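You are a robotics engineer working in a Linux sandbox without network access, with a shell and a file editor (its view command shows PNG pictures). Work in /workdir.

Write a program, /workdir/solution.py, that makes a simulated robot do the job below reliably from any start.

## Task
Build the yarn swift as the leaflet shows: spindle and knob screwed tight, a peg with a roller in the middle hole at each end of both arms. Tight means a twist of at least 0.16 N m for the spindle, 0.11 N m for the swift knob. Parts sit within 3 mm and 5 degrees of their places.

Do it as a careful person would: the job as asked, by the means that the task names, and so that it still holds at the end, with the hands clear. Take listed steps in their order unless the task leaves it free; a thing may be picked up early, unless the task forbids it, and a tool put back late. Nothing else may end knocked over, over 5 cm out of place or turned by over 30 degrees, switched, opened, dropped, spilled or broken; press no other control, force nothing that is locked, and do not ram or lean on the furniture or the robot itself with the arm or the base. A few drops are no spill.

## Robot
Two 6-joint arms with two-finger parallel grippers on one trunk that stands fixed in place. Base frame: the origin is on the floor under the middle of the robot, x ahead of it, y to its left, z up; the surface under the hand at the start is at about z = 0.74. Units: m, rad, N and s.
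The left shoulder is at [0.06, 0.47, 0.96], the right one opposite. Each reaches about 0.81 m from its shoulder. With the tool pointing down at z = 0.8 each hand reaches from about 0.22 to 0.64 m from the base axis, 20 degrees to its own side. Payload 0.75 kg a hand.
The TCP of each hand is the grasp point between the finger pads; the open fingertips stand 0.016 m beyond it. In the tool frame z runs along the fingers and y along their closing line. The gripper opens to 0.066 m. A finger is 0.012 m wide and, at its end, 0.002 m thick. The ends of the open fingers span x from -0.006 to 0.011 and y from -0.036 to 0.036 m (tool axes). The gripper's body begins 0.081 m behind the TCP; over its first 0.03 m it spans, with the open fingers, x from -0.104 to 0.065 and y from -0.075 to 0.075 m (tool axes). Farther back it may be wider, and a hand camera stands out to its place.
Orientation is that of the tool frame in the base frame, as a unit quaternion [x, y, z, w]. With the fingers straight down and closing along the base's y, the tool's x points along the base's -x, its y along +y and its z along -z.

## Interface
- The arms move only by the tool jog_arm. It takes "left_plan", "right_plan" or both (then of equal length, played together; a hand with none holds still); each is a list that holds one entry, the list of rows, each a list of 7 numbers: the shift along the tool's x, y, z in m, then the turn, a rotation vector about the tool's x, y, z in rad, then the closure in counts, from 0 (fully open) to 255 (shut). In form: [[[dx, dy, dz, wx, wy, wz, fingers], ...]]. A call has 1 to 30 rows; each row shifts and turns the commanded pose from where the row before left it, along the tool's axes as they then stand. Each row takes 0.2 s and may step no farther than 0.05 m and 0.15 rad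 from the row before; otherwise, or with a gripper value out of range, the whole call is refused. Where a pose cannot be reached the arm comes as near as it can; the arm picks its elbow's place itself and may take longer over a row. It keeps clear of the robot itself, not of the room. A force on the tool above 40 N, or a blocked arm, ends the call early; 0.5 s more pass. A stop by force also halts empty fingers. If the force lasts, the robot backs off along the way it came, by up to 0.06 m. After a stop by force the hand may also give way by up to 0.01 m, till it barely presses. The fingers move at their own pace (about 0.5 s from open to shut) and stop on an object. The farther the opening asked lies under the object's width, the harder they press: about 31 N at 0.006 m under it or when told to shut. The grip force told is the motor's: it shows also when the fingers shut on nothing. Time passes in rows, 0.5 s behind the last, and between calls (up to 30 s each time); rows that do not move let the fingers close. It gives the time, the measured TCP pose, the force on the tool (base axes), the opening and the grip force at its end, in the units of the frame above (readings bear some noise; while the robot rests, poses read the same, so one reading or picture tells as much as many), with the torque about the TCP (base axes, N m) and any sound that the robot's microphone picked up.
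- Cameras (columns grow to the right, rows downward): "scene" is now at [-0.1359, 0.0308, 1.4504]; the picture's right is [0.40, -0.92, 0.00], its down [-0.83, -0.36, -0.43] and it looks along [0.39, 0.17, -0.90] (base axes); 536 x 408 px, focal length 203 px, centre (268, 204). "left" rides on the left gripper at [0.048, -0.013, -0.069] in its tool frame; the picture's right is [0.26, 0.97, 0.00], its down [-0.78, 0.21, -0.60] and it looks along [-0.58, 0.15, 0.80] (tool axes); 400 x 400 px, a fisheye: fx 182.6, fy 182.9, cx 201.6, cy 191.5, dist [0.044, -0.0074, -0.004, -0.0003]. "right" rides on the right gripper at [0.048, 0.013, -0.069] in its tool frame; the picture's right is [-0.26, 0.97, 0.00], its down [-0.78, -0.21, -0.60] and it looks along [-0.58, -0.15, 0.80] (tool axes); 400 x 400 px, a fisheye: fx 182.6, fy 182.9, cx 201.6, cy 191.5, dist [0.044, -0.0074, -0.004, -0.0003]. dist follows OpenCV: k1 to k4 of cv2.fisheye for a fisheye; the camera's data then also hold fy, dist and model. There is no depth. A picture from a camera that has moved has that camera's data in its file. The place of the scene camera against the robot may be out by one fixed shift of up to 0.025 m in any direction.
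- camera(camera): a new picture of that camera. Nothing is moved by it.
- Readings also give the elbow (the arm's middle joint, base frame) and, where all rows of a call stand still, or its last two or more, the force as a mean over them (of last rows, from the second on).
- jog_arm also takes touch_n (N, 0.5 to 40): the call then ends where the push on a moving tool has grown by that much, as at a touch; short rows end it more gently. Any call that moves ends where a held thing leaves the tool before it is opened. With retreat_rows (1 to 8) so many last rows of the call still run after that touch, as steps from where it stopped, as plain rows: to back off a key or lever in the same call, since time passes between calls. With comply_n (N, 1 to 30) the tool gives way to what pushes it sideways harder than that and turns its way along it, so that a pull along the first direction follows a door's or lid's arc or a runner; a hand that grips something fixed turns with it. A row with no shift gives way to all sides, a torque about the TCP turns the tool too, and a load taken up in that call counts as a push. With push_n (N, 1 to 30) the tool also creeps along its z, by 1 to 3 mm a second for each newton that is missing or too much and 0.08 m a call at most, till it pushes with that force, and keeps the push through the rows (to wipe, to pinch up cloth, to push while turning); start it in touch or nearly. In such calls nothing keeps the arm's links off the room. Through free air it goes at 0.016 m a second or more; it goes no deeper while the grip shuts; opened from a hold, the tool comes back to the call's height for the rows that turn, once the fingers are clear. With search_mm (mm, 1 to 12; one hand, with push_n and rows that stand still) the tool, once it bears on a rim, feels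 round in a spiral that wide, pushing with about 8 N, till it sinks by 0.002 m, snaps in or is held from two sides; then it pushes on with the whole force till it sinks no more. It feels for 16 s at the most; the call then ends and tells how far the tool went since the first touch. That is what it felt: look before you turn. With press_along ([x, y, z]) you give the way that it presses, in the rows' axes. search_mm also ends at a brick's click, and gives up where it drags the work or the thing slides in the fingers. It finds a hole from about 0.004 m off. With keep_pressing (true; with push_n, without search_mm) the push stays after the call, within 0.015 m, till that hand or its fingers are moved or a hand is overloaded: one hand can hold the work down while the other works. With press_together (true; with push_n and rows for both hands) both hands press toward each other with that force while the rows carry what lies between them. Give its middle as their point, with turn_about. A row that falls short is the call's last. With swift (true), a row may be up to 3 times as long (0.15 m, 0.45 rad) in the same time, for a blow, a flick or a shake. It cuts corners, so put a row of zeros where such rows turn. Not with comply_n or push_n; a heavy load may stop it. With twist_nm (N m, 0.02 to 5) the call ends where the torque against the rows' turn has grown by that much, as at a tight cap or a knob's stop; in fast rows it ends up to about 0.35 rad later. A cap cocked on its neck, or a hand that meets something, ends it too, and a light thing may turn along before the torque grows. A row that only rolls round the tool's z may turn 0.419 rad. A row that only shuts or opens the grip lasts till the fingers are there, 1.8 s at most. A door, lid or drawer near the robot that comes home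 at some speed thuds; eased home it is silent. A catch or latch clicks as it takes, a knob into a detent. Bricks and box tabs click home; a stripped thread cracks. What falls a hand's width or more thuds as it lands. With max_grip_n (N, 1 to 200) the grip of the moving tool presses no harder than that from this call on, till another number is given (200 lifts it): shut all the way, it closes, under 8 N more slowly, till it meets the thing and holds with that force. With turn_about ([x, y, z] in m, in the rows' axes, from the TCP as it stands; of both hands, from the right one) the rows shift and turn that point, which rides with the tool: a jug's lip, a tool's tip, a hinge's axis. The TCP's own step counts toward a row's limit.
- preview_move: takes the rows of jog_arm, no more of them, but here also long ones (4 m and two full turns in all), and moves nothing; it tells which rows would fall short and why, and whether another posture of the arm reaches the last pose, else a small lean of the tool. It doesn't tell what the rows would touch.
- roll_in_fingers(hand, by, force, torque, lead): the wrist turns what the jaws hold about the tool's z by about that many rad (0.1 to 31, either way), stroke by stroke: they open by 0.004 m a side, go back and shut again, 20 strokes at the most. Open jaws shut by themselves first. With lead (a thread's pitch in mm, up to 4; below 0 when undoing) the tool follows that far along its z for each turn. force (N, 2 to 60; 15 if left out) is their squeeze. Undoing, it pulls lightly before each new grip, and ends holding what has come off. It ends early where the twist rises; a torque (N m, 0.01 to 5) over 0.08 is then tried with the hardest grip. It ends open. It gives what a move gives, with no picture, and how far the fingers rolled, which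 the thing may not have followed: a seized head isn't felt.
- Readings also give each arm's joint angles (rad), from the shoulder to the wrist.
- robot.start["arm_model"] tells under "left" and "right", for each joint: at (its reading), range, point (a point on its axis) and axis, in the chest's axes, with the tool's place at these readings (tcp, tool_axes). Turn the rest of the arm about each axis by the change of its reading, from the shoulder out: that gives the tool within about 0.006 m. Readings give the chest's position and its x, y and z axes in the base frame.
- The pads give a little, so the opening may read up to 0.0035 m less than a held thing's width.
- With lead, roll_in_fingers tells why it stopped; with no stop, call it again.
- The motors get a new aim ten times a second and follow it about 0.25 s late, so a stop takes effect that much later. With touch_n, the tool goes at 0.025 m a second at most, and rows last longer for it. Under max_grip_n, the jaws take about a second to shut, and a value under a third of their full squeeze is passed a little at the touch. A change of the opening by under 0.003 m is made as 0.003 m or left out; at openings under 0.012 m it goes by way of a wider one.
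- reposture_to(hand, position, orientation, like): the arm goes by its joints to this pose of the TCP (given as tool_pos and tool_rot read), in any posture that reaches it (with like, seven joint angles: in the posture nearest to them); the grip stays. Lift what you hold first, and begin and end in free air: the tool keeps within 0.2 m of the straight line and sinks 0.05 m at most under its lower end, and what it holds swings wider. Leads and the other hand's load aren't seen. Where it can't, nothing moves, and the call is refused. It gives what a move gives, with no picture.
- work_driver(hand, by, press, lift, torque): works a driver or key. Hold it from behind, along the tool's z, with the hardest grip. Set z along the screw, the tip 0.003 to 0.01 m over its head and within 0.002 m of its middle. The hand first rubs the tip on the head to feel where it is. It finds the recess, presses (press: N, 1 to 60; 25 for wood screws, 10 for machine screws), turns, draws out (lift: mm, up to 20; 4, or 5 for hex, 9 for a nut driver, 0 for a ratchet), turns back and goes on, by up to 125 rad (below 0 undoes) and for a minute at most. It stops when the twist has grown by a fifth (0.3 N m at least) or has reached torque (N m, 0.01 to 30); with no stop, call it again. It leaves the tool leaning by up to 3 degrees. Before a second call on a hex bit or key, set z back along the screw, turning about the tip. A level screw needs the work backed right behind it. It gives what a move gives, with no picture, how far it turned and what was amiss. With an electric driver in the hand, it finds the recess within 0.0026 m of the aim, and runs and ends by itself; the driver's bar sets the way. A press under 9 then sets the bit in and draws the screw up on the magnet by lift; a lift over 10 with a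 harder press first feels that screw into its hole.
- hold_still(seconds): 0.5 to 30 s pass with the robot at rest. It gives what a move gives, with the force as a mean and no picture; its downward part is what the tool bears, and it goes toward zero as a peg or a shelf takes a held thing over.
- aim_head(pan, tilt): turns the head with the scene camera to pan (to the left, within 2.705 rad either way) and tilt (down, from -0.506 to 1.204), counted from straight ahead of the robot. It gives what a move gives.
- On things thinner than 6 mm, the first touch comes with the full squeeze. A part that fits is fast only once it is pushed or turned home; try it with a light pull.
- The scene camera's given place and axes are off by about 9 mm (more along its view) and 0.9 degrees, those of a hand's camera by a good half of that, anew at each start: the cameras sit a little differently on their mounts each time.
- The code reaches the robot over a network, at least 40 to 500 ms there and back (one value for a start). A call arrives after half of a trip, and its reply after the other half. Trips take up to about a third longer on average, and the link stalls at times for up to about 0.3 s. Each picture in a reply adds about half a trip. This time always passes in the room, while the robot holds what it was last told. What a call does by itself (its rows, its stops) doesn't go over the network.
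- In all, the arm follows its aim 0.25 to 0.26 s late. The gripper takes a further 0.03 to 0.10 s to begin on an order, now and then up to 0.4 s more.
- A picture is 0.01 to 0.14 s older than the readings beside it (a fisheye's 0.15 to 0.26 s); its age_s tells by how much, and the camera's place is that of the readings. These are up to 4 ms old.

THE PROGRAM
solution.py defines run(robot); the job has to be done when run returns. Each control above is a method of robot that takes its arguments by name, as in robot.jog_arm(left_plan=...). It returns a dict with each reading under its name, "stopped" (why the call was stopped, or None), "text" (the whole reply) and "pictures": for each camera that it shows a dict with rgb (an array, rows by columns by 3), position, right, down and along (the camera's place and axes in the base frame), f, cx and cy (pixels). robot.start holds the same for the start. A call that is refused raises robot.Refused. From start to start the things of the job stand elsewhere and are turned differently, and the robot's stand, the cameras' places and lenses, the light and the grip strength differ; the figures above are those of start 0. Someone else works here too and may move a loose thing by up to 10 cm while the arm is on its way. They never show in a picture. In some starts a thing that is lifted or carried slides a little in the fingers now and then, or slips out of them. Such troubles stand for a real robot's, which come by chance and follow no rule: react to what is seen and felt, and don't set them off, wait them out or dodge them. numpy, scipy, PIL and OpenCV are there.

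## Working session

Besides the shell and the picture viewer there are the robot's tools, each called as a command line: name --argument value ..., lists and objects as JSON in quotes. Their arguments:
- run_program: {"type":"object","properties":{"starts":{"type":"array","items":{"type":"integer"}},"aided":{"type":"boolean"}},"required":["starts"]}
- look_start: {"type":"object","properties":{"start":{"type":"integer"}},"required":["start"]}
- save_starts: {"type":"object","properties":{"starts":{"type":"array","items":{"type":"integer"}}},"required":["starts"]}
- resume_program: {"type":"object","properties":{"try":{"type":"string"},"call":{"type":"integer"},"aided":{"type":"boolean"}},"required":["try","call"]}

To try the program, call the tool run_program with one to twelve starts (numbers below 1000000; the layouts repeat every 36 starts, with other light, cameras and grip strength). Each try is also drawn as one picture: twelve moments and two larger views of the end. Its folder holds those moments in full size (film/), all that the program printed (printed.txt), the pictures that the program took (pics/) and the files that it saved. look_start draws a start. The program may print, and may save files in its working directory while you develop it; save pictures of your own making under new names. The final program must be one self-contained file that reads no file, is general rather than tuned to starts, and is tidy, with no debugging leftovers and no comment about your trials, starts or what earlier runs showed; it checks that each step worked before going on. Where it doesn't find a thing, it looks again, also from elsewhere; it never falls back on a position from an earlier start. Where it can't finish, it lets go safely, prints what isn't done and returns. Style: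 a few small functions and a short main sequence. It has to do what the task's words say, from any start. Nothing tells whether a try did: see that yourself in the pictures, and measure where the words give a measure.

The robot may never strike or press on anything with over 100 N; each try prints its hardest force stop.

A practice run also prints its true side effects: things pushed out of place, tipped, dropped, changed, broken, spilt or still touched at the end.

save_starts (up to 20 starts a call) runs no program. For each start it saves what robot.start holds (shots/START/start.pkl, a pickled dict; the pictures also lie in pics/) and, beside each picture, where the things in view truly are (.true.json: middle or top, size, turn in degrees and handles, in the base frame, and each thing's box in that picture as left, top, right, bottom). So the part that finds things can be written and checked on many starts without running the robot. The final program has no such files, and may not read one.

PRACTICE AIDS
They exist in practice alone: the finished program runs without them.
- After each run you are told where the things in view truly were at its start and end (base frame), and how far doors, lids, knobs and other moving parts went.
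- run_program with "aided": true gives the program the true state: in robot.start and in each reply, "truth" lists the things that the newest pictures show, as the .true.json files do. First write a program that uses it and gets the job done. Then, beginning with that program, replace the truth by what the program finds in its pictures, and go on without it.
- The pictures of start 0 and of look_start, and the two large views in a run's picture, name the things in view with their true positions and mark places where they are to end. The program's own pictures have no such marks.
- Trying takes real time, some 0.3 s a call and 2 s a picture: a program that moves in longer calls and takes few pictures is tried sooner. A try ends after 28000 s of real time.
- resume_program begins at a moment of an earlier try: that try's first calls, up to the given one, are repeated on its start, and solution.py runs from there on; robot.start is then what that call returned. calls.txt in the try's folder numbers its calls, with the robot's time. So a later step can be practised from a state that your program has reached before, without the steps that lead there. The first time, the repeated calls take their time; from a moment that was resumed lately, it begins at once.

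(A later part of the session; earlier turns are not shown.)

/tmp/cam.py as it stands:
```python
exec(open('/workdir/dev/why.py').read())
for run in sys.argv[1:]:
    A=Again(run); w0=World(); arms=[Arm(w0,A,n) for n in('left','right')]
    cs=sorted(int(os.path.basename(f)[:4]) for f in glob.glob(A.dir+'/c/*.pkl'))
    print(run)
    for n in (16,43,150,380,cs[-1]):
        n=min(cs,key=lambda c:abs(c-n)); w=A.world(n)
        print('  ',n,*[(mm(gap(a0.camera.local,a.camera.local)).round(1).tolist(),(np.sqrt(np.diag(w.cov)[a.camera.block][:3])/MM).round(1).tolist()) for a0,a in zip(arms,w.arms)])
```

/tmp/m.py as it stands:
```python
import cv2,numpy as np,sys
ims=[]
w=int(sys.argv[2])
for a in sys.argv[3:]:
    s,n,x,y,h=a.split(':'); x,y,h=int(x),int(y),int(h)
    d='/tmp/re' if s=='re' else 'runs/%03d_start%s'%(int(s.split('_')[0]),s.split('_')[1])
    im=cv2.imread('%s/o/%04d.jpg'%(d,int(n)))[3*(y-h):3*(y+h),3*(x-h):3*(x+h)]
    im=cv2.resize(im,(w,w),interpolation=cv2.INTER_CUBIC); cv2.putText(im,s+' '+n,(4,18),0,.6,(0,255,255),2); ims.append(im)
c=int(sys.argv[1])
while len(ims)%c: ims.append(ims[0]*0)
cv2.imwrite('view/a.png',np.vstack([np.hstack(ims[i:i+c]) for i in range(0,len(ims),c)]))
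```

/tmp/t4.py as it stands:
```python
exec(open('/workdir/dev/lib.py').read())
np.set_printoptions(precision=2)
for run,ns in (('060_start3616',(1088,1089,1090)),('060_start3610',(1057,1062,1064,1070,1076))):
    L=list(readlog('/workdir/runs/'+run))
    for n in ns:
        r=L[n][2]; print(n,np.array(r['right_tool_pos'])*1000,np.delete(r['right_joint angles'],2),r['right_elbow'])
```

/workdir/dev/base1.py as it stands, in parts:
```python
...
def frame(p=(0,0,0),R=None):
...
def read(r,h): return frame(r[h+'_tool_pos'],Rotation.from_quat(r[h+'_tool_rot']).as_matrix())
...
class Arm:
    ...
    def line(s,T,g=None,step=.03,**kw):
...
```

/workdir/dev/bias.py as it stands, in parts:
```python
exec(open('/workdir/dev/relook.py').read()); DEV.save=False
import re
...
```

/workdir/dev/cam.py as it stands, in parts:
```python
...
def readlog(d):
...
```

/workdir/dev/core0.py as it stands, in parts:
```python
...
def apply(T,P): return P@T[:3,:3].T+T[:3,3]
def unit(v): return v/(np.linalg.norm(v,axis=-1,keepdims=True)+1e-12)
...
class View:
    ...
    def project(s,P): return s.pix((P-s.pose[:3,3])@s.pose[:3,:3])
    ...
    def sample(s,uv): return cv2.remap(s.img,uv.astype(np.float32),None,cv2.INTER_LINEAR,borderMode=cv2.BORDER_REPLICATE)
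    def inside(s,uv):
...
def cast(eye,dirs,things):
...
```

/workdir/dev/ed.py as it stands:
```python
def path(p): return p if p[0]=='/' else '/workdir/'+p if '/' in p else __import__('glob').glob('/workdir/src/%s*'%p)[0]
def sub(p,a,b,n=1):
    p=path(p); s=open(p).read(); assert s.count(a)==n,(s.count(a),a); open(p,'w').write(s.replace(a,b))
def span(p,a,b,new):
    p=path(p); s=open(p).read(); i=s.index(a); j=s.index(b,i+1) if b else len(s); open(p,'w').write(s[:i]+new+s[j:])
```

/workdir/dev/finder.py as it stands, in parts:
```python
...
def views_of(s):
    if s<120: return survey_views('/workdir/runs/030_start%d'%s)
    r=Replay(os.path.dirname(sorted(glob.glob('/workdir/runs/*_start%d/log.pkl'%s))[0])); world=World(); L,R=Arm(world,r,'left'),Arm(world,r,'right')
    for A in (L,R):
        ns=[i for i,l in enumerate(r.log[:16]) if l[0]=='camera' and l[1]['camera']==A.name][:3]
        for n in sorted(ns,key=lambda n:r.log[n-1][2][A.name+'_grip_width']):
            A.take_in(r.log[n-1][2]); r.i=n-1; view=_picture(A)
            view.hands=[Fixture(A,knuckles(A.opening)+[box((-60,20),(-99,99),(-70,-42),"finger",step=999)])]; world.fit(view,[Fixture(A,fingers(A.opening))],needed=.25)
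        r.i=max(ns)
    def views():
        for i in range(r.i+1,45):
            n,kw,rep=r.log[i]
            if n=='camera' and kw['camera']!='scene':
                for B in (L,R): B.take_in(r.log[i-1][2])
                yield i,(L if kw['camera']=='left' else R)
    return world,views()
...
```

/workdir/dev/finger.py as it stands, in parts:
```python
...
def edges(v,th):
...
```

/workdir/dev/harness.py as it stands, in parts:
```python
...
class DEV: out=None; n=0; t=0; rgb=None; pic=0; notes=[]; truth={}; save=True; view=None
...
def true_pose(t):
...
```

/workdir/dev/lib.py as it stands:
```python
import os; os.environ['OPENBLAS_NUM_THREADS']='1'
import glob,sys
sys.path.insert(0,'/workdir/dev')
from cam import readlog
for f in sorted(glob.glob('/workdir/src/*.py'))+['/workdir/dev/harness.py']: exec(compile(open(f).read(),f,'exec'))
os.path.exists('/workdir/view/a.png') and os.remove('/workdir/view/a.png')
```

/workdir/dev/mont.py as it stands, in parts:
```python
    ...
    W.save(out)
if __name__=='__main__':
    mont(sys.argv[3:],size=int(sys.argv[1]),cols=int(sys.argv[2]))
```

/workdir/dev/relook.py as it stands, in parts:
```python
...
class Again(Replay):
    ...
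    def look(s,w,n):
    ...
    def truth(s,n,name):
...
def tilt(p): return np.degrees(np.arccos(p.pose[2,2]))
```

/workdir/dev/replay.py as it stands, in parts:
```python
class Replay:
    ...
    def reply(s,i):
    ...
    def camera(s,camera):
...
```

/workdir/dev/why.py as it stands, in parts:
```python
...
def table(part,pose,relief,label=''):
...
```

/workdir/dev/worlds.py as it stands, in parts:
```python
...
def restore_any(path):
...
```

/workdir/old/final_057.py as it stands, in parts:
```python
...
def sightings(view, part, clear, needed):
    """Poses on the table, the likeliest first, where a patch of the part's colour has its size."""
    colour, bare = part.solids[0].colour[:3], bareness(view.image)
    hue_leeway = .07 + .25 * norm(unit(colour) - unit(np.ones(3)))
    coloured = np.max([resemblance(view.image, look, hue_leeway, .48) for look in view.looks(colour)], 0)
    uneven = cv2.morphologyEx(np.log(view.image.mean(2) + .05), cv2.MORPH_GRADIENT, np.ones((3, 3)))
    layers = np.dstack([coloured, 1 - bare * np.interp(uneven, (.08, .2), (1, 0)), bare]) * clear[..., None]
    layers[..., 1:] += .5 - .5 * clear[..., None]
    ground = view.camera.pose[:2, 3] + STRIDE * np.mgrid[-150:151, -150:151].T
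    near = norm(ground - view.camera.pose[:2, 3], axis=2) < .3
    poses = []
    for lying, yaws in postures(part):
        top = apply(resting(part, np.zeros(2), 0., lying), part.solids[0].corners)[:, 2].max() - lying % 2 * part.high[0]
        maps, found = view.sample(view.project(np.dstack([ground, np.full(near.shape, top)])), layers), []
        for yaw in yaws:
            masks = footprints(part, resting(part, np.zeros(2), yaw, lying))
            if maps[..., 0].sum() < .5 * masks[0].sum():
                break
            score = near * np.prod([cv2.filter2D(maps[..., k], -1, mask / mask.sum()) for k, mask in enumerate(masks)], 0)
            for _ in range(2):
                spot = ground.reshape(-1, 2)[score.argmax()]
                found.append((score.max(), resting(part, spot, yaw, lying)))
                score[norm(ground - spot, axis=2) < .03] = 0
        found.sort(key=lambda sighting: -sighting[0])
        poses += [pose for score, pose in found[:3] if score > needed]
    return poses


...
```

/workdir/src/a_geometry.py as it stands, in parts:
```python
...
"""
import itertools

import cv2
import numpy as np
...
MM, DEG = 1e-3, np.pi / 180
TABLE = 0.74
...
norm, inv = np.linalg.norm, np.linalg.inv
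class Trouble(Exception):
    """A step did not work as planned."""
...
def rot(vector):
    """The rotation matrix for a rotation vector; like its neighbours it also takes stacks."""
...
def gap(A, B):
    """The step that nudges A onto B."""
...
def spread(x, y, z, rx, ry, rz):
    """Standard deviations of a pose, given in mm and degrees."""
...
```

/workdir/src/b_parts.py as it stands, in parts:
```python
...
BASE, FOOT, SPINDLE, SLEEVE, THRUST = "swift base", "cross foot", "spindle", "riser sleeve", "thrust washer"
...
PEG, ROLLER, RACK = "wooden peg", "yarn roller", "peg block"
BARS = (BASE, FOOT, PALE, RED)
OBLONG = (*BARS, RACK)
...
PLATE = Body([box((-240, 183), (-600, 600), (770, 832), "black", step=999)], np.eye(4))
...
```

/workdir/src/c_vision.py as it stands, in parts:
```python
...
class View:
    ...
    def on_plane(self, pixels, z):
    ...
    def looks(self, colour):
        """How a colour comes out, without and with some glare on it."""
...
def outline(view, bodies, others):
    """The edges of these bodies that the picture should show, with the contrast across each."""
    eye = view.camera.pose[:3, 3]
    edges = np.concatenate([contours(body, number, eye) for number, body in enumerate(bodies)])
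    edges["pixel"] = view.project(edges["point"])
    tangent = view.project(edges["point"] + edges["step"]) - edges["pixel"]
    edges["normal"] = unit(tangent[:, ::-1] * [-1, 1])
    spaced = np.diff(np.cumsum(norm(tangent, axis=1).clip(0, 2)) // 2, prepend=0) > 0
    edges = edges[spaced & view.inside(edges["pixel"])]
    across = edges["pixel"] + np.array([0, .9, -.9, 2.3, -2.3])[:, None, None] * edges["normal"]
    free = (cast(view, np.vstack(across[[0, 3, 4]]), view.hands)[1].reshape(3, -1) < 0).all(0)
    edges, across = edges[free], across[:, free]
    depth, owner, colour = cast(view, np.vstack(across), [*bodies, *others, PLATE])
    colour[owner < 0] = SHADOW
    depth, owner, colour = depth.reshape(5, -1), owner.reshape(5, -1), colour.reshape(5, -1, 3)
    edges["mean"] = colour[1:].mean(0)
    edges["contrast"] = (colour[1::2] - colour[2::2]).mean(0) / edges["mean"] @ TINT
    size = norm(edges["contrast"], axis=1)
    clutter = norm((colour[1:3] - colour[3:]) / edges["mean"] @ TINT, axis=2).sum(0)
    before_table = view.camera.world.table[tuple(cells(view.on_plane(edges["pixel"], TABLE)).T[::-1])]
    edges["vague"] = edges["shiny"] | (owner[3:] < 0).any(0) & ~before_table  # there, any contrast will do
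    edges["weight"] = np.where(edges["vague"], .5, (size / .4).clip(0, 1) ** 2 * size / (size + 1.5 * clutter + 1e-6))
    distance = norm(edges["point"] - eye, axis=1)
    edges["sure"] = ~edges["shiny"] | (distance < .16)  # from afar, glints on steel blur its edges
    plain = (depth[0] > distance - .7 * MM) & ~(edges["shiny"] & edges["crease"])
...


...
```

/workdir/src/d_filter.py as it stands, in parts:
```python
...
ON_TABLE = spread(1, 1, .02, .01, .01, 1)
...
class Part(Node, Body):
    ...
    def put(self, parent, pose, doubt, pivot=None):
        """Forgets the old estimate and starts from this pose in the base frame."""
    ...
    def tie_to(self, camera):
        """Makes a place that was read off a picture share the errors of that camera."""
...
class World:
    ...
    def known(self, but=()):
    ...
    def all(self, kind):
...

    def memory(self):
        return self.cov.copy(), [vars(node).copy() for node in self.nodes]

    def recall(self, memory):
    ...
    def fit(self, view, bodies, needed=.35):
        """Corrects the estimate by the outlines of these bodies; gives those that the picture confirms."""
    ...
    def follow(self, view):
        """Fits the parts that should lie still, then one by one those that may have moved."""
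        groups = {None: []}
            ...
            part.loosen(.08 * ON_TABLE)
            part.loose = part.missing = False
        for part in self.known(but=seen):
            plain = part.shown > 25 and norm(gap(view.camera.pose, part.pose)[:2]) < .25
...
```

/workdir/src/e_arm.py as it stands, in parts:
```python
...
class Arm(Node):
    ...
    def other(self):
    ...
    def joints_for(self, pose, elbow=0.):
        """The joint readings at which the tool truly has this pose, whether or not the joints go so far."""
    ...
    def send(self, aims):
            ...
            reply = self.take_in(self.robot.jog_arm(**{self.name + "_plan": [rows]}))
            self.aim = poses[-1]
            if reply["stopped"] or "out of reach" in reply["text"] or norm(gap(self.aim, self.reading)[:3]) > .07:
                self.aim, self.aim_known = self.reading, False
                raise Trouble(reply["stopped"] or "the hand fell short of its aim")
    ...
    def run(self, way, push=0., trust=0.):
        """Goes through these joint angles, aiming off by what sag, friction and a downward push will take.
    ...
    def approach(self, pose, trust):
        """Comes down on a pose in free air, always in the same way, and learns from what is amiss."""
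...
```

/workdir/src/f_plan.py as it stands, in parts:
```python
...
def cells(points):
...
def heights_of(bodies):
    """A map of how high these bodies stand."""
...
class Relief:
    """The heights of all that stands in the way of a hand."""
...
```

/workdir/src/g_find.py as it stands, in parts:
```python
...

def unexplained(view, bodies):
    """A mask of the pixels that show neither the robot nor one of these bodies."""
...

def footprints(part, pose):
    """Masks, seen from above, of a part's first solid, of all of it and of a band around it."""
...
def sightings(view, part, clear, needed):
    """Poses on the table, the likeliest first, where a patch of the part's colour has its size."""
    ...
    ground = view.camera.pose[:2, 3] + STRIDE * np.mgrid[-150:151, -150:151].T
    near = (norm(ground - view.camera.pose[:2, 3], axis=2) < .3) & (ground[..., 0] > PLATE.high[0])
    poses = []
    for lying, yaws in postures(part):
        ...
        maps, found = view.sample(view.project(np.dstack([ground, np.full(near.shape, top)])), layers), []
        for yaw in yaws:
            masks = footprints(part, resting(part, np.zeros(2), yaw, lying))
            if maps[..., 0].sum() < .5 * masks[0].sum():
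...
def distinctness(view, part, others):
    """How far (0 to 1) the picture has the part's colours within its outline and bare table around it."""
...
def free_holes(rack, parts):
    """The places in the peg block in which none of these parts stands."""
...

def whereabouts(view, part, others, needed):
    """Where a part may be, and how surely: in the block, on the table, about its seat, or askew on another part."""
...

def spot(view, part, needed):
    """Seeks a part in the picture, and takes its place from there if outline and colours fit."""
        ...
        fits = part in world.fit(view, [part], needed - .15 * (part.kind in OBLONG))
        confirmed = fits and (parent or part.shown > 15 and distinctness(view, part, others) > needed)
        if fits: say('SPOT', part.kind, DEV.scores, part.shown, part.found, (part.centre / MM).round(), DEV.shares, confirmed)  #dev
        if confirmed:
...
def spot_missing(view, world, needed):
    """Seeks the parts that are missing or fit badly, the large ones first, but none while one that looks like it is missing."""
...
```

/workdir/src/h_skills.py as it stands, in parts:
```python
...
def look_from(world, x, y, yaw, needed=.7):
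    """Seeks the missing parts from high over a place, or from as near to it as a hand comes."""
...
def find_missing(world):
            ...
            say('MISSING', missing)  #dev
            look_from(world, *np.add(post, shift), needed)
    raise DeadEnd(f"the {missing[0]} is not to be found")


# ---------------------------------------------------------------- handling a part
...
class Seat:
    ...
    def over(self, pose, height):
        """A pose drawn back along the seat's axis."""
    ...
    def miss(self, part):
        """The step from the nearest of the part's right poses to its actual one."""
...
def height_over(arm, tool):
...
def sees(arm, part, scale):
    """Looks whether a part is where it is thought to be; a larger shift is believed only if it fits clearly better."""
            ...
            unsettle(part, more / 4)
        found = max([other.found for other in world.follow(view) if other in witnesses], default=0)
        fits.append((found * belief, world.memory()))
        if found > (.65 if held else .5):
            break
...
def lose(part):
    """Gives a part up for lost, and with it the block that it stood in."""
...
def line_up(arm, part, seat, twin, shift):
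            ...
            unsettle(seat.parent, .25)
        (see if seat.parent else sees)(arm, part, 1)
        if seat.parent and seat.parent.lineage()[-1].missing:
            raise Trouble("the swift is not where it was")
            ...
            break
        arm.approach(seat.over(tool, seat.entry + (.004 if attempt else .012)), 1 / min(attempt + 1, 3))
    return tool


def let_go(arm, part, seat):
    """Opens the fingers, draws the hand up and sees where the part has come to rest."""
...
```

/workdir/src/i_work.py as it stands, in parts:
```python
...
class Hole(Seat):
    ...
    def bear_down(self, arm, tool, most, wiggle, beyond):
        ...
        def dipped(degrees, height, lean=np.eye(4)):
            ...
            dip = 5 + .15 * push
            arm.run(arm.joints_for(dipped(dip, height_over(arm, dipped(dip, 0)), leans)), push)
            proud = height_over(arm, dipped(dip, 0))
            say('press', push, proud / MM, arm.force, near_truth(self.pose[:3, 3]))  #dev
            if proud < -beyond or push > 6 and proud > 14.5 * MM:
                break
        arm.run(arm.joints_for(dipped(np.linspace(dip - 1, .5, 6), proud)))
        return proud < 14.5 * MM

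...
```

```bash
cd /workdir && sed -i 's/(1057,1062,1064,1070,1076)/(1055,1061,1063,1069,1075)/' /tmp/t4.py; python3 /tmp/t4.py | tail -5; ls runs/060_start3604/o | tr '\n' ' ' | grep -o "01[89][0-9].jpg" | tr '\n' ' '; ls runs/060_start3616/o | grep "^11[01]" | tr '\n' ' '; grep "SPOT" runs/060_start3616/log.txt | tail -3; grep MISSING runs/060_start3616/log.txt | tail -1; python3 dev/m.py 3 440 60_3613:1087:200:150:90 60_3613:1090:200:150:110 60_3613:1093:200:150:130 60_3604:196:200:140:110 60_3604:300:200:150:130 60_3616:1112:200:150:140; cat dev/relook.py
```

```text
1088 [254.4  61.9 855.6] [ 1.5   0.81  1.28 -1.04  1.15  2.  ] [0.078, -0.213, 1.1241]
1089 [254.7  65.2 854.5] [ 1.5   0.83  1.23 -1.    1.17  1.93] [0.0791, -0.2101, 1.1191]
1090 [254.3  67.7 852.6] [ 1.5   0.86  1.19 -1.    1.22  1.89] [0.0779, -0.2041, 1.1111]
0180.jpg 0190.jpg 0192.jpg 0195.jpg 0197.jpg 0199.jpg 1100.jpg 1108.jpg 1110.jpg 1114.jpg 1116.jpg 1118.jpg [428 879] SPOT riser sleeve [0.7, 0.7, 0.68] 35.599 0.784 [ 355. -163.  750.] [0.95, 1.0] True
[877 1762] SPOT wooden peg [0.43, 0.43, 0.32] 42.402 0.985 [287.  31. 741.] [0.99, 0.99] True
[1028 2105] SPOT wooden peg [0.65, 0.65, 0.52] 53.404 1.0 [351.  -7. 742.] [1.0, 1.0] True
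[1188 2518] MISSING ['yarn roller']
exec(open('/workdir/dev/lib.py').read()); exec(open('/workdir/dev/replay.py').read()); exec(open('/workdir/dev/worlds.py').read())
os.makedirs('/tmp/re',exist_ok=True); os.chdir('/tmp/re')
def say(*a): pass
class Again(Replay):
    def __init__(s,name,first=0):
        s.dir=glob.glob('/workdir/runs/'+name)[0]; Replay.__init__(s,s.dir); s.log=[None]*first+s.log
    def world(s,n):
        w=restore_any(s.dir+'/c/%04d.pkl'%n)
        for a in w.arms: a.robot=s
        for p in w.parts: p.mishaps=0; p.built_in=getattr(p,'built_in',False)
        w.table=w.table>0 if hasattr(w,'table') else w.backdrop<TABLE+MM
        return w
    def look(s,w,n):
        arm=w.arms[s.log[n][1]['camera']=='right']; k=n-1
        while s.log[k][0]=='camera': k-=1
        for a in w.arms: a.take_in(s.log[k][2])
        s.i=n-1; return arm,_look(arm)
    def truth(s,n,name):
        for k in range(n,0,-1):
            t=[t for t in s.log[k][2].get('truth') or [] if t['name']==name]
            if t: return t
def tilt(p): return np.degrees(np.arccos(p.pose[2,2]))Traceback (most recent call last):
  File "/tmp/t4.py", line 6, in <module>
    r=L[n][2]; print(n,np.array(r['right_tool_pos'])*1000,np.delete(r['right_joint angles'],2),r['right_elbow'])
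                                ~^^^^^^^^^^^^^^^^^^
KeyError: 'right_tool_pos'
[ WARN:0@0.023] global loadsave.cpp:275 findDecoder imread_('runs/060_start3604/o/0196.jpg'): can't open/read file: check file path/integrity
Traceback (most recent call last):
  File "/workdir/dev/m.py", line 7, in <module>
    im=cv2.imread('%s/o/%04d.jpg'%(d,int(n)))[3*(y-h):3*(y+h),3*(x-h):3*(x+h)]
       ~~~~~~~~~~~~~~~~~~~~~~~~~~~~~~~~~~~~~~^^^^^^^^^^^^^^^^^^^^^^^^^^^^^^^^^
TypeError: 'NoneType' object is not subscriptable
```

```bash
cd /workdir && cat > /tmp/t4.py <<'EOF'
exec(open('/workdir/dev/lib.py').read())
np.set_printoptions(precision=2)
L=list(readlog('/workdir/runs/060_start3610'))
for n in [*range(1000,1003),*range(1058,1067),1075,1079,1080,1089,1090]:
    r=L[n][2]
    if 'right_tool_pos' in r: print(n,L[n][0],list(L[n][1])[0],np.array(r['right_tool_pos'])*1000,np.delete(r['right_joint angles'],2),r['right_contact_force'],r['text'][r['text'].find('leant')-20:][:60] if 'leant' in r['text'] else '')
EOF
python3 /tmp/t4.py; grep -h "leant" runs/060_*/log.txt | cut -c1-120 | head; H=14 W=130 dev/l 60 3610 956 1030 "SEEN\|approach\|SPOT\|VOTES\|CALL\|at grasp\|MISSING\|sink\|LINE"; python3 dev/m.py 3 440 60_3613:1087:200:150:90 60_3613:1090:200:150:110 60_3613:1093:200:150:130 60_3604:195:200:140:110 60_3604:300:200:150:130 60_3616:1118:200:150:140
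```

```text
1000 jog_arm right_plan [287.1 110.4 854.8] [ 1.44  0.85  1.23 -1.21  0.91  1.78] [-1.3, -0.6, 8.7] 
1001 jog_arm right_plan [287.2 110.2 853.1] [ 1.44  0.86  1.23 -1.23  0.91  1.8 ] [-0.8, -0.4, 12.4] 
1002 jog_arm right_plan [284.9 114.  851.5] [ 1.45  0.89  1.19 -1.21  0.94  1.75] [-0.8, 1.2, 13.4] 
1059 jog_arm left_plan [314.7  94.6 927. ] [ 1.35  0.62  1.41 -1.23  0.71  1.6 ] [-0.6, -5.1, 0.8] 
1061 jog_arm left_plan [314.7  94.6 927. ] [ 1.35  0.62  1.41 -1.23  0.71  1.6 ] [-2.3, -5.1, 0.7] 
1063 jog_arm right_plan [348.7   9.5 882.5] [ 1.17  0.48  1.87 -1.9   0.44  2.52] [0.2, 1.6, 2.2] 
1065 jog_arm right_plan [350.2   7.8 879.4] [ 1.17  0.48  1.87 -1.91  0.45  2.56] [-0.3, 0.8, 6.6] 
1075 jog_arm right_plan [359.5  -2.2 876.3] [ 1.16  0.49  1.88 -1.91  0.47  2.64] [0.2, 4.2, 14.2] 
1079 jog_arm right_plan [374.6 -57.4 803.2] [ 1.15  0.63  1.94 -1.9   0.67  2.79] [1.3, 1.3, 1.6] 
1080 jog_arm right_plan [390.1 -49.8 800.3] [ 1.16  0.72  1.86 -1.91  0.8   2.85] [0.6, 1.0, 2.6] 
1090 jog_arm right_plan [342.9   7.2 881. ] [ 1.4   0.93  1.47 -1.74  1.46  2.35] [-0.9, -4.4, 3.9] 11]
the right wrist leant on something, up to 9 N
chest posi
[1090 1816] CALL jog_arm {} None right hand out of reach, approached as far as the arm can: row 5 (row 5: the arm would 
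[1091 1817] CALL hold_still {'seconds': 1} None the right wrist leant on something, up to 9 N | stops so far: 1, the har
[1092 1819] CALL jog_arm {} None the right wrist leant on something, up to 9 N | stops so far: 1, the hardest at 40 N
[969 1579] route wooden peg 2.6 stop 0 right pitch -55.0 width 10.0
[980 1603] GRIP wooden peg 8.7
[988 1621] WATCHED -0.195 [1, 3, 0] 32.411 1.0 [-0.2 0. 0.6 0.1 0.2 -0.1]
[997 1638] press 2.0 14.68 [0.6 1.7 2.6] [0, 4, ('woo', [0.286, 0.132, 0.85], 176)]
[998 1641] press 3.5 11.359 [-0.5 2. 4.5] [0, 5, ('woo', [0.285, 0.133, 0.846], 175)]
[999 1644] press 5.0 6.15 [-0.3 0.4 5.4] [0, 5, ('woo', [0.285, 0.133, 0.84], 174)]
[1000 1647] press 6.5 1.485 [-1.3 -0.6 8.7] [0, 6, ('woo', [0.284, 0.134, 0.835], 174)]
[1001 1650] press 8.0 0.46 [-0.8 -0.4 12.4] [0, 7, ('woo', [0.284, 0.134, 0.834], 173)]
[1002 1652] TROUBLE the hand fell short of its aim
[1009 1664] WATCHED -0.236 [0, 2, 0] 37.675 0.537 [-0. 0. 2. 0. 5.9 -0.1]
[1011 1670] WEAK wooden peg 62.53 0.487 line_up held
[1013 1674] WEAK wooden peg 64.042 0.429 line_up held
[1015 1677] SHIFTED wooden peg 59.732 [0.38, 0.4, 0.38]
[1015 1677] WEAK wooden peg 64.522 0.56 line_up held
view/m12935.png
```

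View /workdir/view/m12935.png

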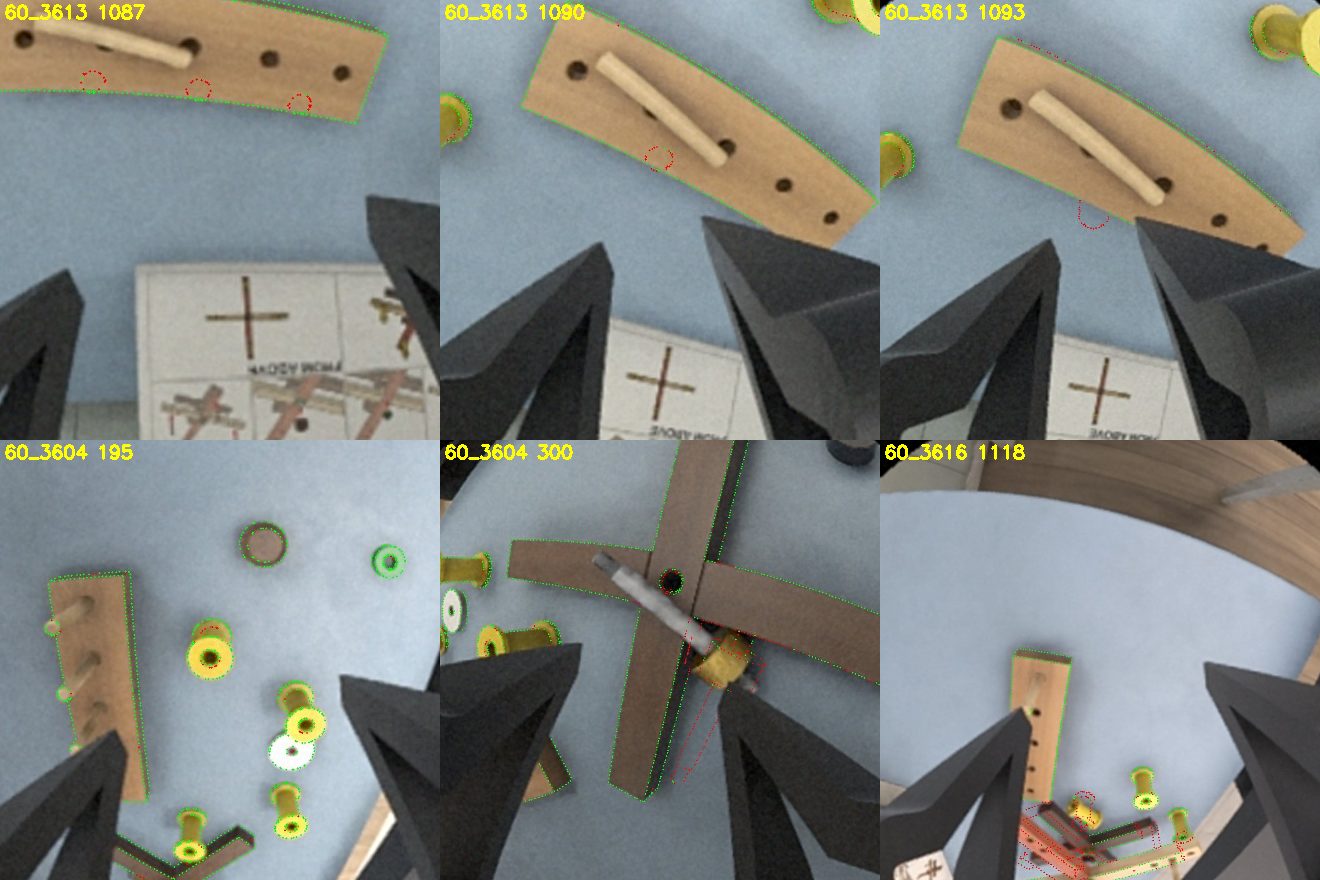

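```bash
cd /workdir && cp -r src old/ctx12b && cat > /tmp/e5.py <<'EOF'
import sys; sys.path.insert(0,'/workdir/dev')
from ed import *
sub('a_','import itertools\n','import itertools\nimport re\n')
sub('e_','''            self.aim = poses[-1]
            if reply["stopped"] or "out of reach" in reply["text"] or norm(gap(self.aim, self.reading)[:3]) > .07:
''','''            short = max(map(float, re.findall(r"short by ([\\d.]+) m", reply["text"])), default="out of reach" in reply["text"])
            self.aim, self.aim_known = poses[-1], self.aim_known and "out of reach" not in reply["text"]
            if reply["stopped"] or short > 6 * MM or norm(gap(self.aim, self.reading)[:3]) > .07:
''')
sub('i_','''            arm.run(arm.joints_for(dipped(dip, height_over(arm, dipped(dip, 0)), leans)), push)
''','''            try:
                arm.run(arm.joints_for(dipped(dip, height_over(arm, dipped(dip, 0)), leans)), push)
            except Trouble:
                if proud > 12 * MM:
                    raise
                break  # backing off with the peg stuck in its hole would drag the swift along
''')
sub('h_','''        (see if seat.parent else sees)(arm, part, 1)
''','''        if not sees(arm, part, 1) and seat.parent and part.shown > 15:  # else the fingers hide it
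            lose(part)
''')
sub('h_','''        arm.approach(seat.over(tool, seat.entry + (.004 if attempt else .012)), 1 / min(attempt + 1, 3))
    return tool
''','''        arm.approach(seat.over(tool, seat.entry + (.004 if attempt else .012)), 1 / min(attempt + 1, 3))
    if seat.parent and norm(miss[:2]) > 6 * MM:
        raise Trouble(f"the {part.kind} does not come into line")
    return tool
''')
span('g_','def unexplained','def footprints','''def unexplained(view, bodies, strewn=False):
    """A mask of the pixels that show neither the robot nor one of these bodies.

    If things may be strewn on the bodies, it takes in what has another hue than they have, or is narrow and bright.
    """
    pixels = np.mgrid[:400:2, :400:2].T.reshape(-1, 2) + .5
    _, owner, colour = cast(view, pixels, [*bodies, PLATE, *view.hands])
    seen = cv2.resize(view.image, (200, 200))
    ridges = cv2.dilate(cv2.morphologyEx(np.log(seen[..., 2] + .05), cv2.MORPH_TOPHAT, np.ones((5, 5))), np.ones((2, 2)))
    odd = (norm(unit(seen.reshape(-1, 3)) - unit(view.looks(colour)), axis=2).min(0) > .12) | (ridges.ravel() > .15)
    clear = view.inside(pixels) & ((owner < 0) | strewn & odd & (owner < len(bodies)))
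    return cv2.resize(clear.reshape(200, 200).astype(np.float32), (400, 400))


''')
span('g_','def whereabouts','def spot(','''def propped(part, pose, eye, relief):
    """Lets a part sink along the line of sight toward a pose, tipping lengthwise, until it rests on other things."""
    centre, length = apply(pose, (part.low + part.high) / 2), pose[:3, np.argmax(part.high - part.low)]
    points = apply(pose, np.vstack([solid.edges[::5, 0] for solid in part.solids] + [solid.corners for solid in part.solids])) - centre
    points = np.vstack([points, np.linspace(points, points[::-1], 6).reshape(-1, 3)[::7] * (part.kind in (SPINDLE, PEG))])
    tips = rot(np.outer(np.sinh(np.linspace(-4, 4, 31)) * DEG, unit(np.cross(length, Z))))
    rest = pose
    for height in np.arange(.11, 0, -.002):
        middle = centre + (eye - centre) * height / (eye - centre)[2]
        room = relief.room(apply(frame(middle, tips), points), 0)
        if room.max() < -MM:
            return rest
        rest = frame(middle, tips[room.argmax()]) @ frame(-centre) @ pose
    return None


def whereabouts(view, part, others, needed):
    """Where a part may be, and how surely: on the table, about its seat, propped on other parts, or in the block."""
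    world, seat = part.world, part.seat
    poses = sightings(view, part, unexplained(view, others, part.handled), needed - (.3 if part.kind in (*OBLONG, SPINDLE) else .4))
    for pose in poses:
        yield None, pose, ON_TABLE * 4 if pose[2, 2] > .7 or part.kind in BARS else spread(4, 4, 4, 4, 4, 8)
    if part.handled and seat and seat.parent and not part.built_in:
        for share, lean in ((0, 3), (.45, 3), (.9, 14)):
            yield seat.parent, seat.over(seat.pose, share * seat.entry), spread(1, 1, 6, lean, lean, 3)
    relief = Relief(world, but=world.known(but=others))
    for pose in poses * part.handled:
        if (pose := propped(part, pose, view.camera.pose[:3, 3], relief)) is not None:
            yield None, pose, spread(4, 4, 4, 8, 8, 6)
    rack = world.all(RACK)[0]
    if part.kind in (PEG, SPINDLE) and rack.shown and not rack.missing:
        for hole in free_holes(rack, others):
            yield rack, rack.pose @ hole, spread(.2, .2, .2, .7, .7, 0)


''')
EOF
python3 /tmp/e5.py; cat dev/replay.py dev/worlds.py | cut -c1-200; grep -h "SPOT wooden peg" runs/060_*/log.txt | awk '{n=substr($1,2)+0; if(n<60) print}' | sed -E 's/.*\] ([0-9.]+) ([0-9.]+) \[.*/\1/' | sort -n | awk '{printf "%d ",$1}'
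```

```text
class Replay:
    def __init__(s,d):
        s.log=readlog(d); s.start=s.log[0][2]; s.i=0
    def reply(s,i):
        r=dict(s.log[i][2])
        if s.log[i][0]=='camera':
            c=s.log[i][1]['camera']; p=dict(r['pictures'][c]); p['rgb']=DEV.rgb=cv2.imdecode(p['rgb'],1); r['pictures']={c:p}; DEV.pic=i
        DEV.n=i
        return r
    def camera(s,camera):
        s.i=next(i for i in range(s.i+1,len(s.log)) if s.log[i][0]=='camera' and s.log[i][1]['camera']==camera); return s.reply(s.i)
    def jog_arm(s,**kw):
        return s.reply(next(i for i in range(s.i+1,len(s.log)) if s.log[i][0]=='camera')-1)
    reposture_to=jog_arm
    Refused=KeyError
def survey_views(d):
    r=Replay(d); world=World(); L,R=Arm(world,r,'left'),Arm(world,r,'right')
    for A in (R,L): A.find_camera()
    def views():
        for i in range(r.i+1,len(r.log)):
            n,kw,rep=r.log[i]
            if n=='camera' and kw['camera']!='scene':
                A=L if kw['camera']=='left' else R
                for B in (L,R): B.take_in(r.log[i-1][2])
                yield i,A
    return world,views()
ALLT=pickle.load(open('/workdir/dev/allt.pkl','rb'))
def truth_world(s):
    global start_number
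    r=Replay('/workdir/runs/030_start108'); world=World(); L,R=Arm(world,r,'left'),Arm(world,r,'right')
    start_number=lambda:s; from_truth(world); return world
def get_world(s):
    if s<12 and s not in(0,): return restore_any('/tmp/w%d.pkl'%(108+s))
    return truth_world(s)
def restore_any(path):
    u=Unpick(open(path,'rb')); u.robot=None; return u.load()
8 8 8 8 8 9 10 11 11 12 12 13 13 13 13 15 15 15 17 17 17 17 18 18 18 18 18 19 19 19 19 19 20 20 20 20 21 21 21 21 21 22 22 22 24 24 24 25 
```

```bash
cd /workdir && grep -H "WEAK.*peg block" runs/0[56]*/log.txt | grep -v "3613\|3634" | sed 's/.*start//; s/.log.txt//' | cut -c1-70 | head; cat > /tmp/e6.py <<'EOF'
import sys; sys.path.insert(0,'/workdir/dev')
from ed import *
sub('g_','''        confirmed = fits and (parent or part.shown > 15 and distinctness(view, part, others) > needed)
''','''        plain = part.shown > 15 or parent and not part.handled
        confirmed = fits and plain and (parent or distinctness(view, part, others) > needed)
''')
sub('h_','''            look_from(world, *np.add(post, shift), needed)
''','''            look_from(world, *np.add(post, shift), needed)
        for part in world.known():
            part.handled |= part.missing  # it may have been knocked over
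''')
EOF
python3 /tmp/e6.py; cat > dev/refind.py <<'EOF'
exec(open('/workdir/dev/relook.py').read())
import re
# refind.py run_start:call:kind[:looks] : replays the search after a drop
def refind(run,n0,kind,looks=6,verbose=False):
    global say
    A=Again(run); ns=[i for i in range(n0+1,len(A.log)) if A.log[i][0]=='camera' and A.log[i][1]['camera']!='scene'][:looks]; out=[]
    w0=A.world(ns[0]-1); k=next(i for i,p in enumerate(w0.parts) if p.kind==kind and p.missing and p.handled); old=w0.parts[k]
    for n in ns:
        w=A.world(n-1); p=w.parts[k]
        if p.parent in w.arms or w.arms[A.log[n][1]['camera']=='right'].opening<.06: break
        p.put(None,old.pose,ON_TABLE); p.missing=True; say=lambda *a: verbose and a[0]=='SPOT' and print('  ',n,*a)
        arm,_=A.look(w,n); t=time.process_time(); spot_missing(arm.view,w,.7); t=time.process_time()-t
        if p.missing: out.append('-'); continue
        ts=A.truth(n,kind); tr=min(ts,key=lambda t:norm(t['centre']-p.centre)); e=norm(tr['centre']-p.centre)/MM; d=min(abs(tilt(p)-tr['tilt']),abs(180-tilt(p)-tr['tilt']))
        out.append('%s%.0fmm/%.0f°'%('!' if e>20 or d>25 else '',e,d))
    print(run[-4:],n0,kind,' '.join(out),'cpu %.1f'%t,flush=True)
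if __name__=='__main__':
    for a in sys.argv[1:]:
        if ':' in a:
            r,n,kind,*l=a.split(':'); refind('*'+r,int(n),kind.replace('_',' '),*map(int,l))
        else:
            for m in re.finditer(r'\[(\d+) \d+\] DROPPED (?:rolled )?([a-z ]+) \d',open(glob.glob('/workdir/runs/*'+a)[0]+'/log.txt').read()):
                try: refind('*'+a,int(m[1]),m[2])
                except (StopIteration,UnboundLocalError): pass
EOF
python3 dev/refind.py 60_start3613:1075:wooden_peg:1:1 60_start3613:1097:wooden_peg:1:1 60_start3604:184:spindle:30 60_start3601:159:spindle:30 60_start3619:171:spindle:25 60_start3613:139:spindle:12 60_start3634:1103:wooden_peg:1:1 59_start2065:236:cross_foot:8 59_start2065:137:pale_arm:8 59_start2083:113:pale_arm:3
```

```text
   1081 SPOT wooden peg [0.36, 0.36, 0.27] 18.403390409822215 1.0 [ 536. -144.  767.] [0.99, 1.0] True
3613 1075 wooden peg 4mm/1° cpu 0.7
3613 1097 wooden peg !21mm/89° cpu 0.0
3604 184 spindle - - - - - - - - - - - - - - - - - - - - - - - - - - - - - - cpu 0.6
3601 159 spindle - - - - - - - - - - - - - - - - - - - - - - - - - - - - - - cpu 0.6
3619 171 spindle - - - - - - - - - - - - - - - - - - - - - cpu 0.6
3613 139 spindle 11mm/7° cpu 0.5
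3634 1103 wooden peg !176mm/90° cpu 0.0
2065 236 cross foot - - - - - - - - cpu 2.2
2065 137 pale arm 7mm/0° - - - - - - - cpu 2.8
2083 113 pale arm 16mm/5° cpu 2.4
```

```bash
cd /workdir && cat > /tmp/e7.py <<'EOF'
import sys; sys.path.insert(0,'/workdir/dev')
from ed import *
sub('d_','''            part.loose = part.missing = False
''','''            part.loose, part.missing = False, part.missing and part.handled and part.shown < 15
''')
sub('h_','''        found = max([other.found for other in world.follow(view) if other in witnesses], default=0)
''','''        found = max([other.found for other in world.follow(view) if other in witnesses], default=0)
        found *= part.shown < 20 or part.found > .1
''')
EOF
python3 /tmp/e7.py; cat > /tmp/t5.py <<'EOF'
__name__='x'
exec(open('/workdir/dev/refind.py').read())
ims=[]
for run,n0 in (('*60_start3604',184),('*60_start3601',159),('*60_start3619',171)):
    A=Again(run); ns=[i for i in range(n0+1,len(A.log)) if A.log[i][0]=='camera' and A.log[i][1]['camera']!='scene'][:2]
    for n in ns:
        w=A.world(n-1); p=w.all(SPINDLE)[0]; arm,_=A.look(w,n); view=arm.view; others=[o for o in w.known(but=[p]) if not o.missing]
        tr=A.truth(n,SPINDLE)[0]; clear=unexplained(view,others,True); poses=sightings(view,p,clear,.1); rel=Relief(w,but=[p]); out=[]
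        c=view.project(np.array(tr['centre'])).round().astype(int).clip(50,350); im=np.hstack([cv2.resize(x[c[1]-50:c[1]+50,c[0]-50:c[0]+50],(300,300),interpolation=cv2.INTER_CUBIC) for x in (DEV.rgb[...,::-1],(DEV.rgb[...,::-1]*clear[...,None]).astype(np.uint8))]).copy()
        for pose in poses:
            q=propped(p,pose,view.camera.pose[:3,3],rel); q=pose if q is None else q
            a,b=((view.project(apply(q,np.array([[0,0,.026],[0,0,.104]])))-c+50)*3).astype(int).tolist(); cv2.line(im,a,b,(0,0,255))
            m=w.memory(); p.put(None,q,spread(4,4,4,8,8,6)); p.tie_to(view.camera); w.fit(view,[p],.3); out.append('%.0f° %.0f/%.2f d%.2f'%(tilt(p),p.shown,p.found,distinctness(view,p,others))); w.recall(m)
        print(run,n,DEV.scores,out); ims.append(im)
cv2.imwrite('/workdir/view/sp1.png',np.vstack([np.hstack(ims[i:i+2]) for i in (0,2,4)]))
EOF
python3 /tmp/t5.py
```

```text
*60_start3604 190 [0.22, 0.22, 0.22] ['106° 26/0.73 d0.76', '121° 15/0.64 d0.32', '125° 8/0.08 d0.38']
*60_start3604 192 [0.37, 0.35, 0.32] ['98° 24/0.20 d0.56', '98° 26/0.15 d0.54', '98° 29/0.16 d0.56']
*60_start3601 165 [0.35, 0.35, 0.34] ['104° 19/0.31 d0.49', '100° 20/0.19 d0.43', '121° 20/0.33 d0.42']
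*60_start3601 167 [0.39, 0.39, 0.36] ['114° 14/0.12 d0.37', '123° 18/0.31 d0.59', '116° 18/0.34 d0.53']
*60_start3619 177 [0.29, 0.29, 0.29] ['101° 21/0.35 d0.44', '100° 19/0.48 d0.27', '99° 20/0.36 d0.41']
*60_start3619 179 [0.34, 0.33, 0.32] ['97° 14/0.40 d0.46', '97° 16/0.40 d0.49', '77° 31/0.66 d0.88']
```

View /workdir/view/sp1.png

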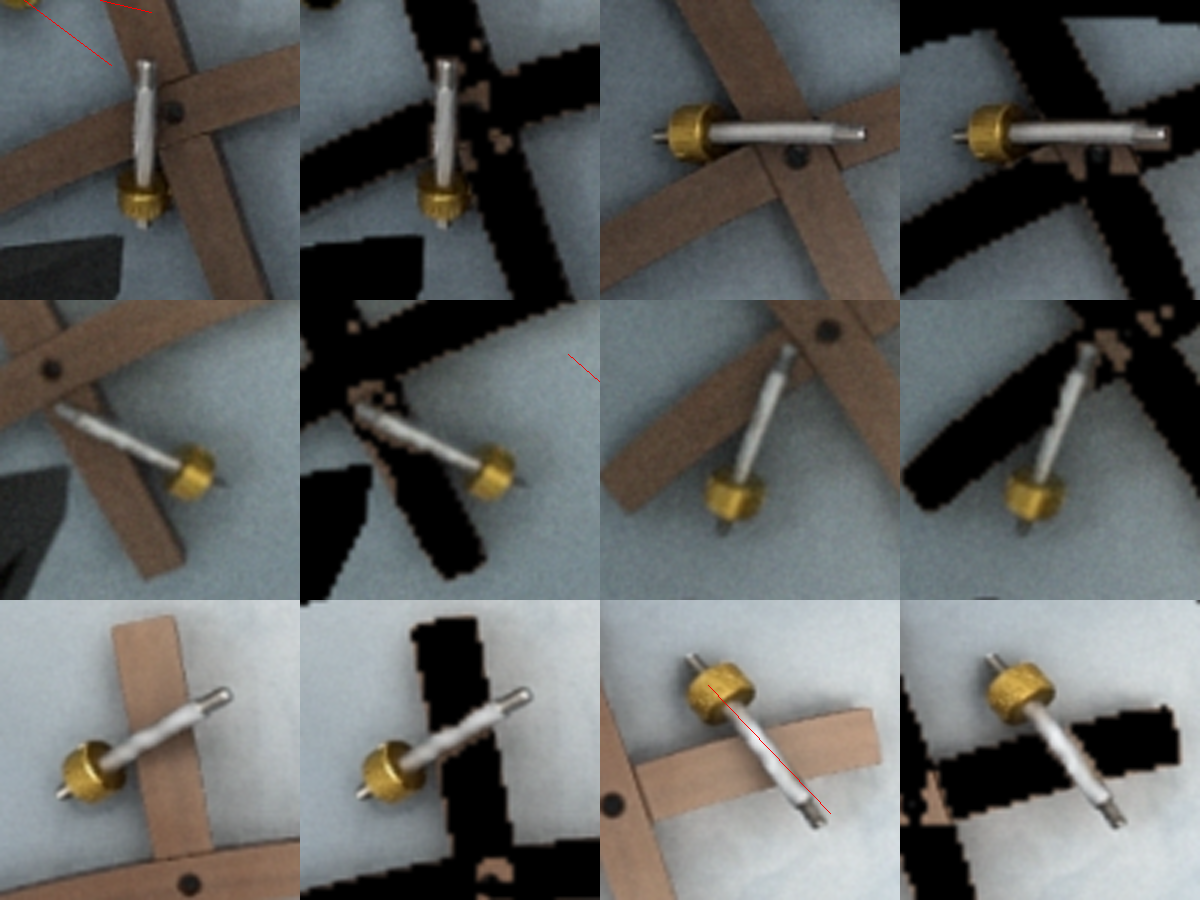

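```bash
cd /workdir && cat > /tmp/e8.py <<'EOF'
import sys; sys.path.insert(0,'/workdir/dev')
from ed import *
sub('g_','''    clear = view.inside(pixels) & ((owner < 0) | strewn & odd & (owner < len(bodies)))
''','''    wide = [number for number, body in enumerate(bodies) if strewn and body.kind in OBLONG]
    clear = view.inside(pixels) & ((owner < 0) | odd & np.isin(owner, wide))
''')
sub('g_','If things may be strewn on the bodies,','If things may be strewn on the wide ones,')
EOF
python3 /tmp/e8.py; sed -i 's/sp1/sp2/' /tmp/t5.py; python3 /tmp/t5.py
```

```text
*60_start3604 190 [0.2, 0.19, 0.19] ['98° 30/0.33 d0.57', '96° 27/0.49 d0.83', '94° 28/0.49 d0.77']
*60_start3604 192 [0.37, 0.35, 0.32] ['98° 24/0.20 d0.56', '98° 26/0.15 d0.54', '98° 29/0.16 d0.56']
*60_start3601 165 [0.35, 0.35, 0.34] ['104° 19/0.31 d0.49', '100° 20/0.19 d0.43', '121° 20/0.33 d0.42']
*60_start3601 167 [0.39, 0.39, 0.36] ['114° 14/0.12 d0.37', '123° 18/0.31 d0.59', '116° 18/0.34 d0.53']
*60_start3619 177 [0.29, 0.29, 0.29] ['101° 21/0.35 d0.44', '100° 19/0.48 d0.27', '99° 20/0.36 d0.41']
*60_start3619 179 [0.34, 0.33, 0.32] ['97° 14/0.40 d0.46', '97° 16/0.40 d0.49', '77° 31/0.66 d0.88']
```

```bash
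cd /workdir && cat > /tmp/t6.py <<'EOF'
__name__='x'
exec(open('/workdir/dev/refind.py').read())
np.set_printoptions(precision=2)
for run,n0 in (('*60_start3604',184),('*60_start3601',159),('*60_start3619',171)):
    A=Again(run); ns=[i for i in range(n0+1,len(A.log)) if A.log[i][0]=='camera' and A.log[i][1]['camera']!='scene'][:2]
    for n in ns:
        w=A.world(n-1); p=w.all(SPINDLE)[0]; arm,_=A.look(w,n); view=arm.view; others=[o for o in w.known(but=[p]) if not o.missing]
        tr=A.truth(n,SPINDLE)[0]; clear=unexplained(view,others,True); poses=sightings(view,p,clear,.1)
        c=apply(poses[0],.026*Z); o=min(others,key=lambda o:norm(o.centre-c))
        col=apply(true_pose(tr),.026*Z)+.01*Z; px=view.project(col); patch=view.sample(px+np.mgrid[-4:5,-4:5].T); colour=p.solids[0].colour[:3]
        print(n,(c*1000).round(),'near',o.kind,round(norm(o.centre-c)*1000),'seen',view.sample(view.project(c)[None,None])[0,0],'| collar',np.median(patch,(0,1)),'hue',np.median(norm(unit(patch)-unit(colour),axis=2)).round(2),'light',np.median(np.log(norm(patch,axis=2)/norm(colour))).round(2))
EOF
python3 /tmp/t6.py
```

```text
190 [453. 286. 755.] near cross foot 51 seen [1.07 0.78 0.31] | collar [0.43 0.32 0.25] hue 0.23 light -1.01
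192 [183. 208. 755.] near yarn roller 159 seen [1.66 1.27 0.94] | collar [0.55 0.42 0.35] hue 0.31 light -0.77
165 [196. 456. 755.] near red arm 294 seen [1.17 0.87 0.6 ] | collar [0.53 0.47 0.37] hue 0.28 light -0.7
167 [392. 515. 755.] near red arm 100 seen [1.38 1.04 0.69] | collar [0.57 0.51 0.39] hue 0.2 light -0.63
177 [253. 401. 755.] near swift base 316 seen [1.22 0.91 0.64] | collar [0.46 0.42 0.39] hue 0.33 light -0.82
179 [247. 223. 755.] near cross foot 199 seen [1.11 0.84 0.61] | collar [0.46 0.39 0.34] hue 0.3 light -0.88
```

```bash
cd /workdir && cat > /tmp/e9.py <<'EOF'
import sys; sys.path.insert(0,'/workdir/dev')
from ed import *
sub('g_','''    near = (norm(ground - view.camera.pose[:2, 3], axis=2) < .3) & (ground[..., 0] > PLATE.high[0])
''','''    near = norm(ground - view.camera.pose[:2, 3], axis=2) < .3
''')
sub('g_','''        for yaw in yaws:
            masks =''','''        maps[..., 0] *= part.world.is_table(ground)
        for yaw in yaws:
            masks =''')
sub('d_','''    def memory(self):''','''    def is_table(self, points):
        column, row = np.moveaxis(cells(points), -1, 0)
        return self.table[row, column]

    def memory(self):''')
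sub('c_','view.camera.world.table[tuple(cells(view.on_plane(edges["pixel"], TABLE)).T[::-1])]','view.camera.world.is_table(view.on_plane(edges["pixel"], TABLE))')
EOF
python3 /tmp/e9.py; sed -i 's/sp2/sp3/' /tmp/t5.py; python3 /tmp/t5.py; cat > /tmp/t7.py <<'EOF'
exec(open('/workdir/dev/relook.py').read())
ims=[]
for d in sorted(glob.glob('/workdir/runs/060_*')):
    w=restore_any(sorted(glob.glob(d+'/c/[0-9]*.pkl'))[30]); im=np.dstack([w.table*150]*3).astype(np.uint8); im[heights_of(w.known())>TABLE+MM,2]=255; im[:,cells(np.array([.183,0]))[0]]=(255,0,0)
    ims.append(cv2.resize(np.ascontiguousarray(im[100:1050,100:550].transpose(1,0,2)[::-1,::-1]),None,fx=.33,fy=.33,interpolation=cv2.INTER_AREA))
cv2.imwrite('/workdir/view/tables1.png',np.vstack([np.hstack(ims[i:i+3]) for i in range(0,12,3)]))
EOF
python3 /tmp/t7.py
```

```text
*60_start3604 190 [0.2, 0.19, 0.19] ['98° 30/0.33 d0.57', '96° 27/0.49 d0.83', '94° 28/0.49 d0.77']
*60_start3604 192 [0.22, 0.2, 0.2] ['98° 25/0.19 d0.57', '80° 34/0.52 d0.86', '96° 38/0.39 d0.84']
*60_start3601 165 [0.31, 0.3, 0.29] ['81° 26/0.70 d0.94', '78° 30/0.71 d0.94', '71° 26/0.27 d0.72']
*60_start3601 167 [0.39, 0.39, 0.36] ['114° 14/0.12 d0.37', '123° 18/0.31 d0.59', '116° 18/0.34 d0.53']
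*60_start3619 177 [0.27, 0.25, 0.25] ['101° 20/0.33 d0.20', '114° 15/0.09 d0.57', '114° 17/0.00 d0.54']
*60_start3619 179 [0.32, 0.29, 0.29] ['77° 29/0.71 d0.88', '90° 38/0.41 d0.85', '79° 32/0.71 d0.85']
```

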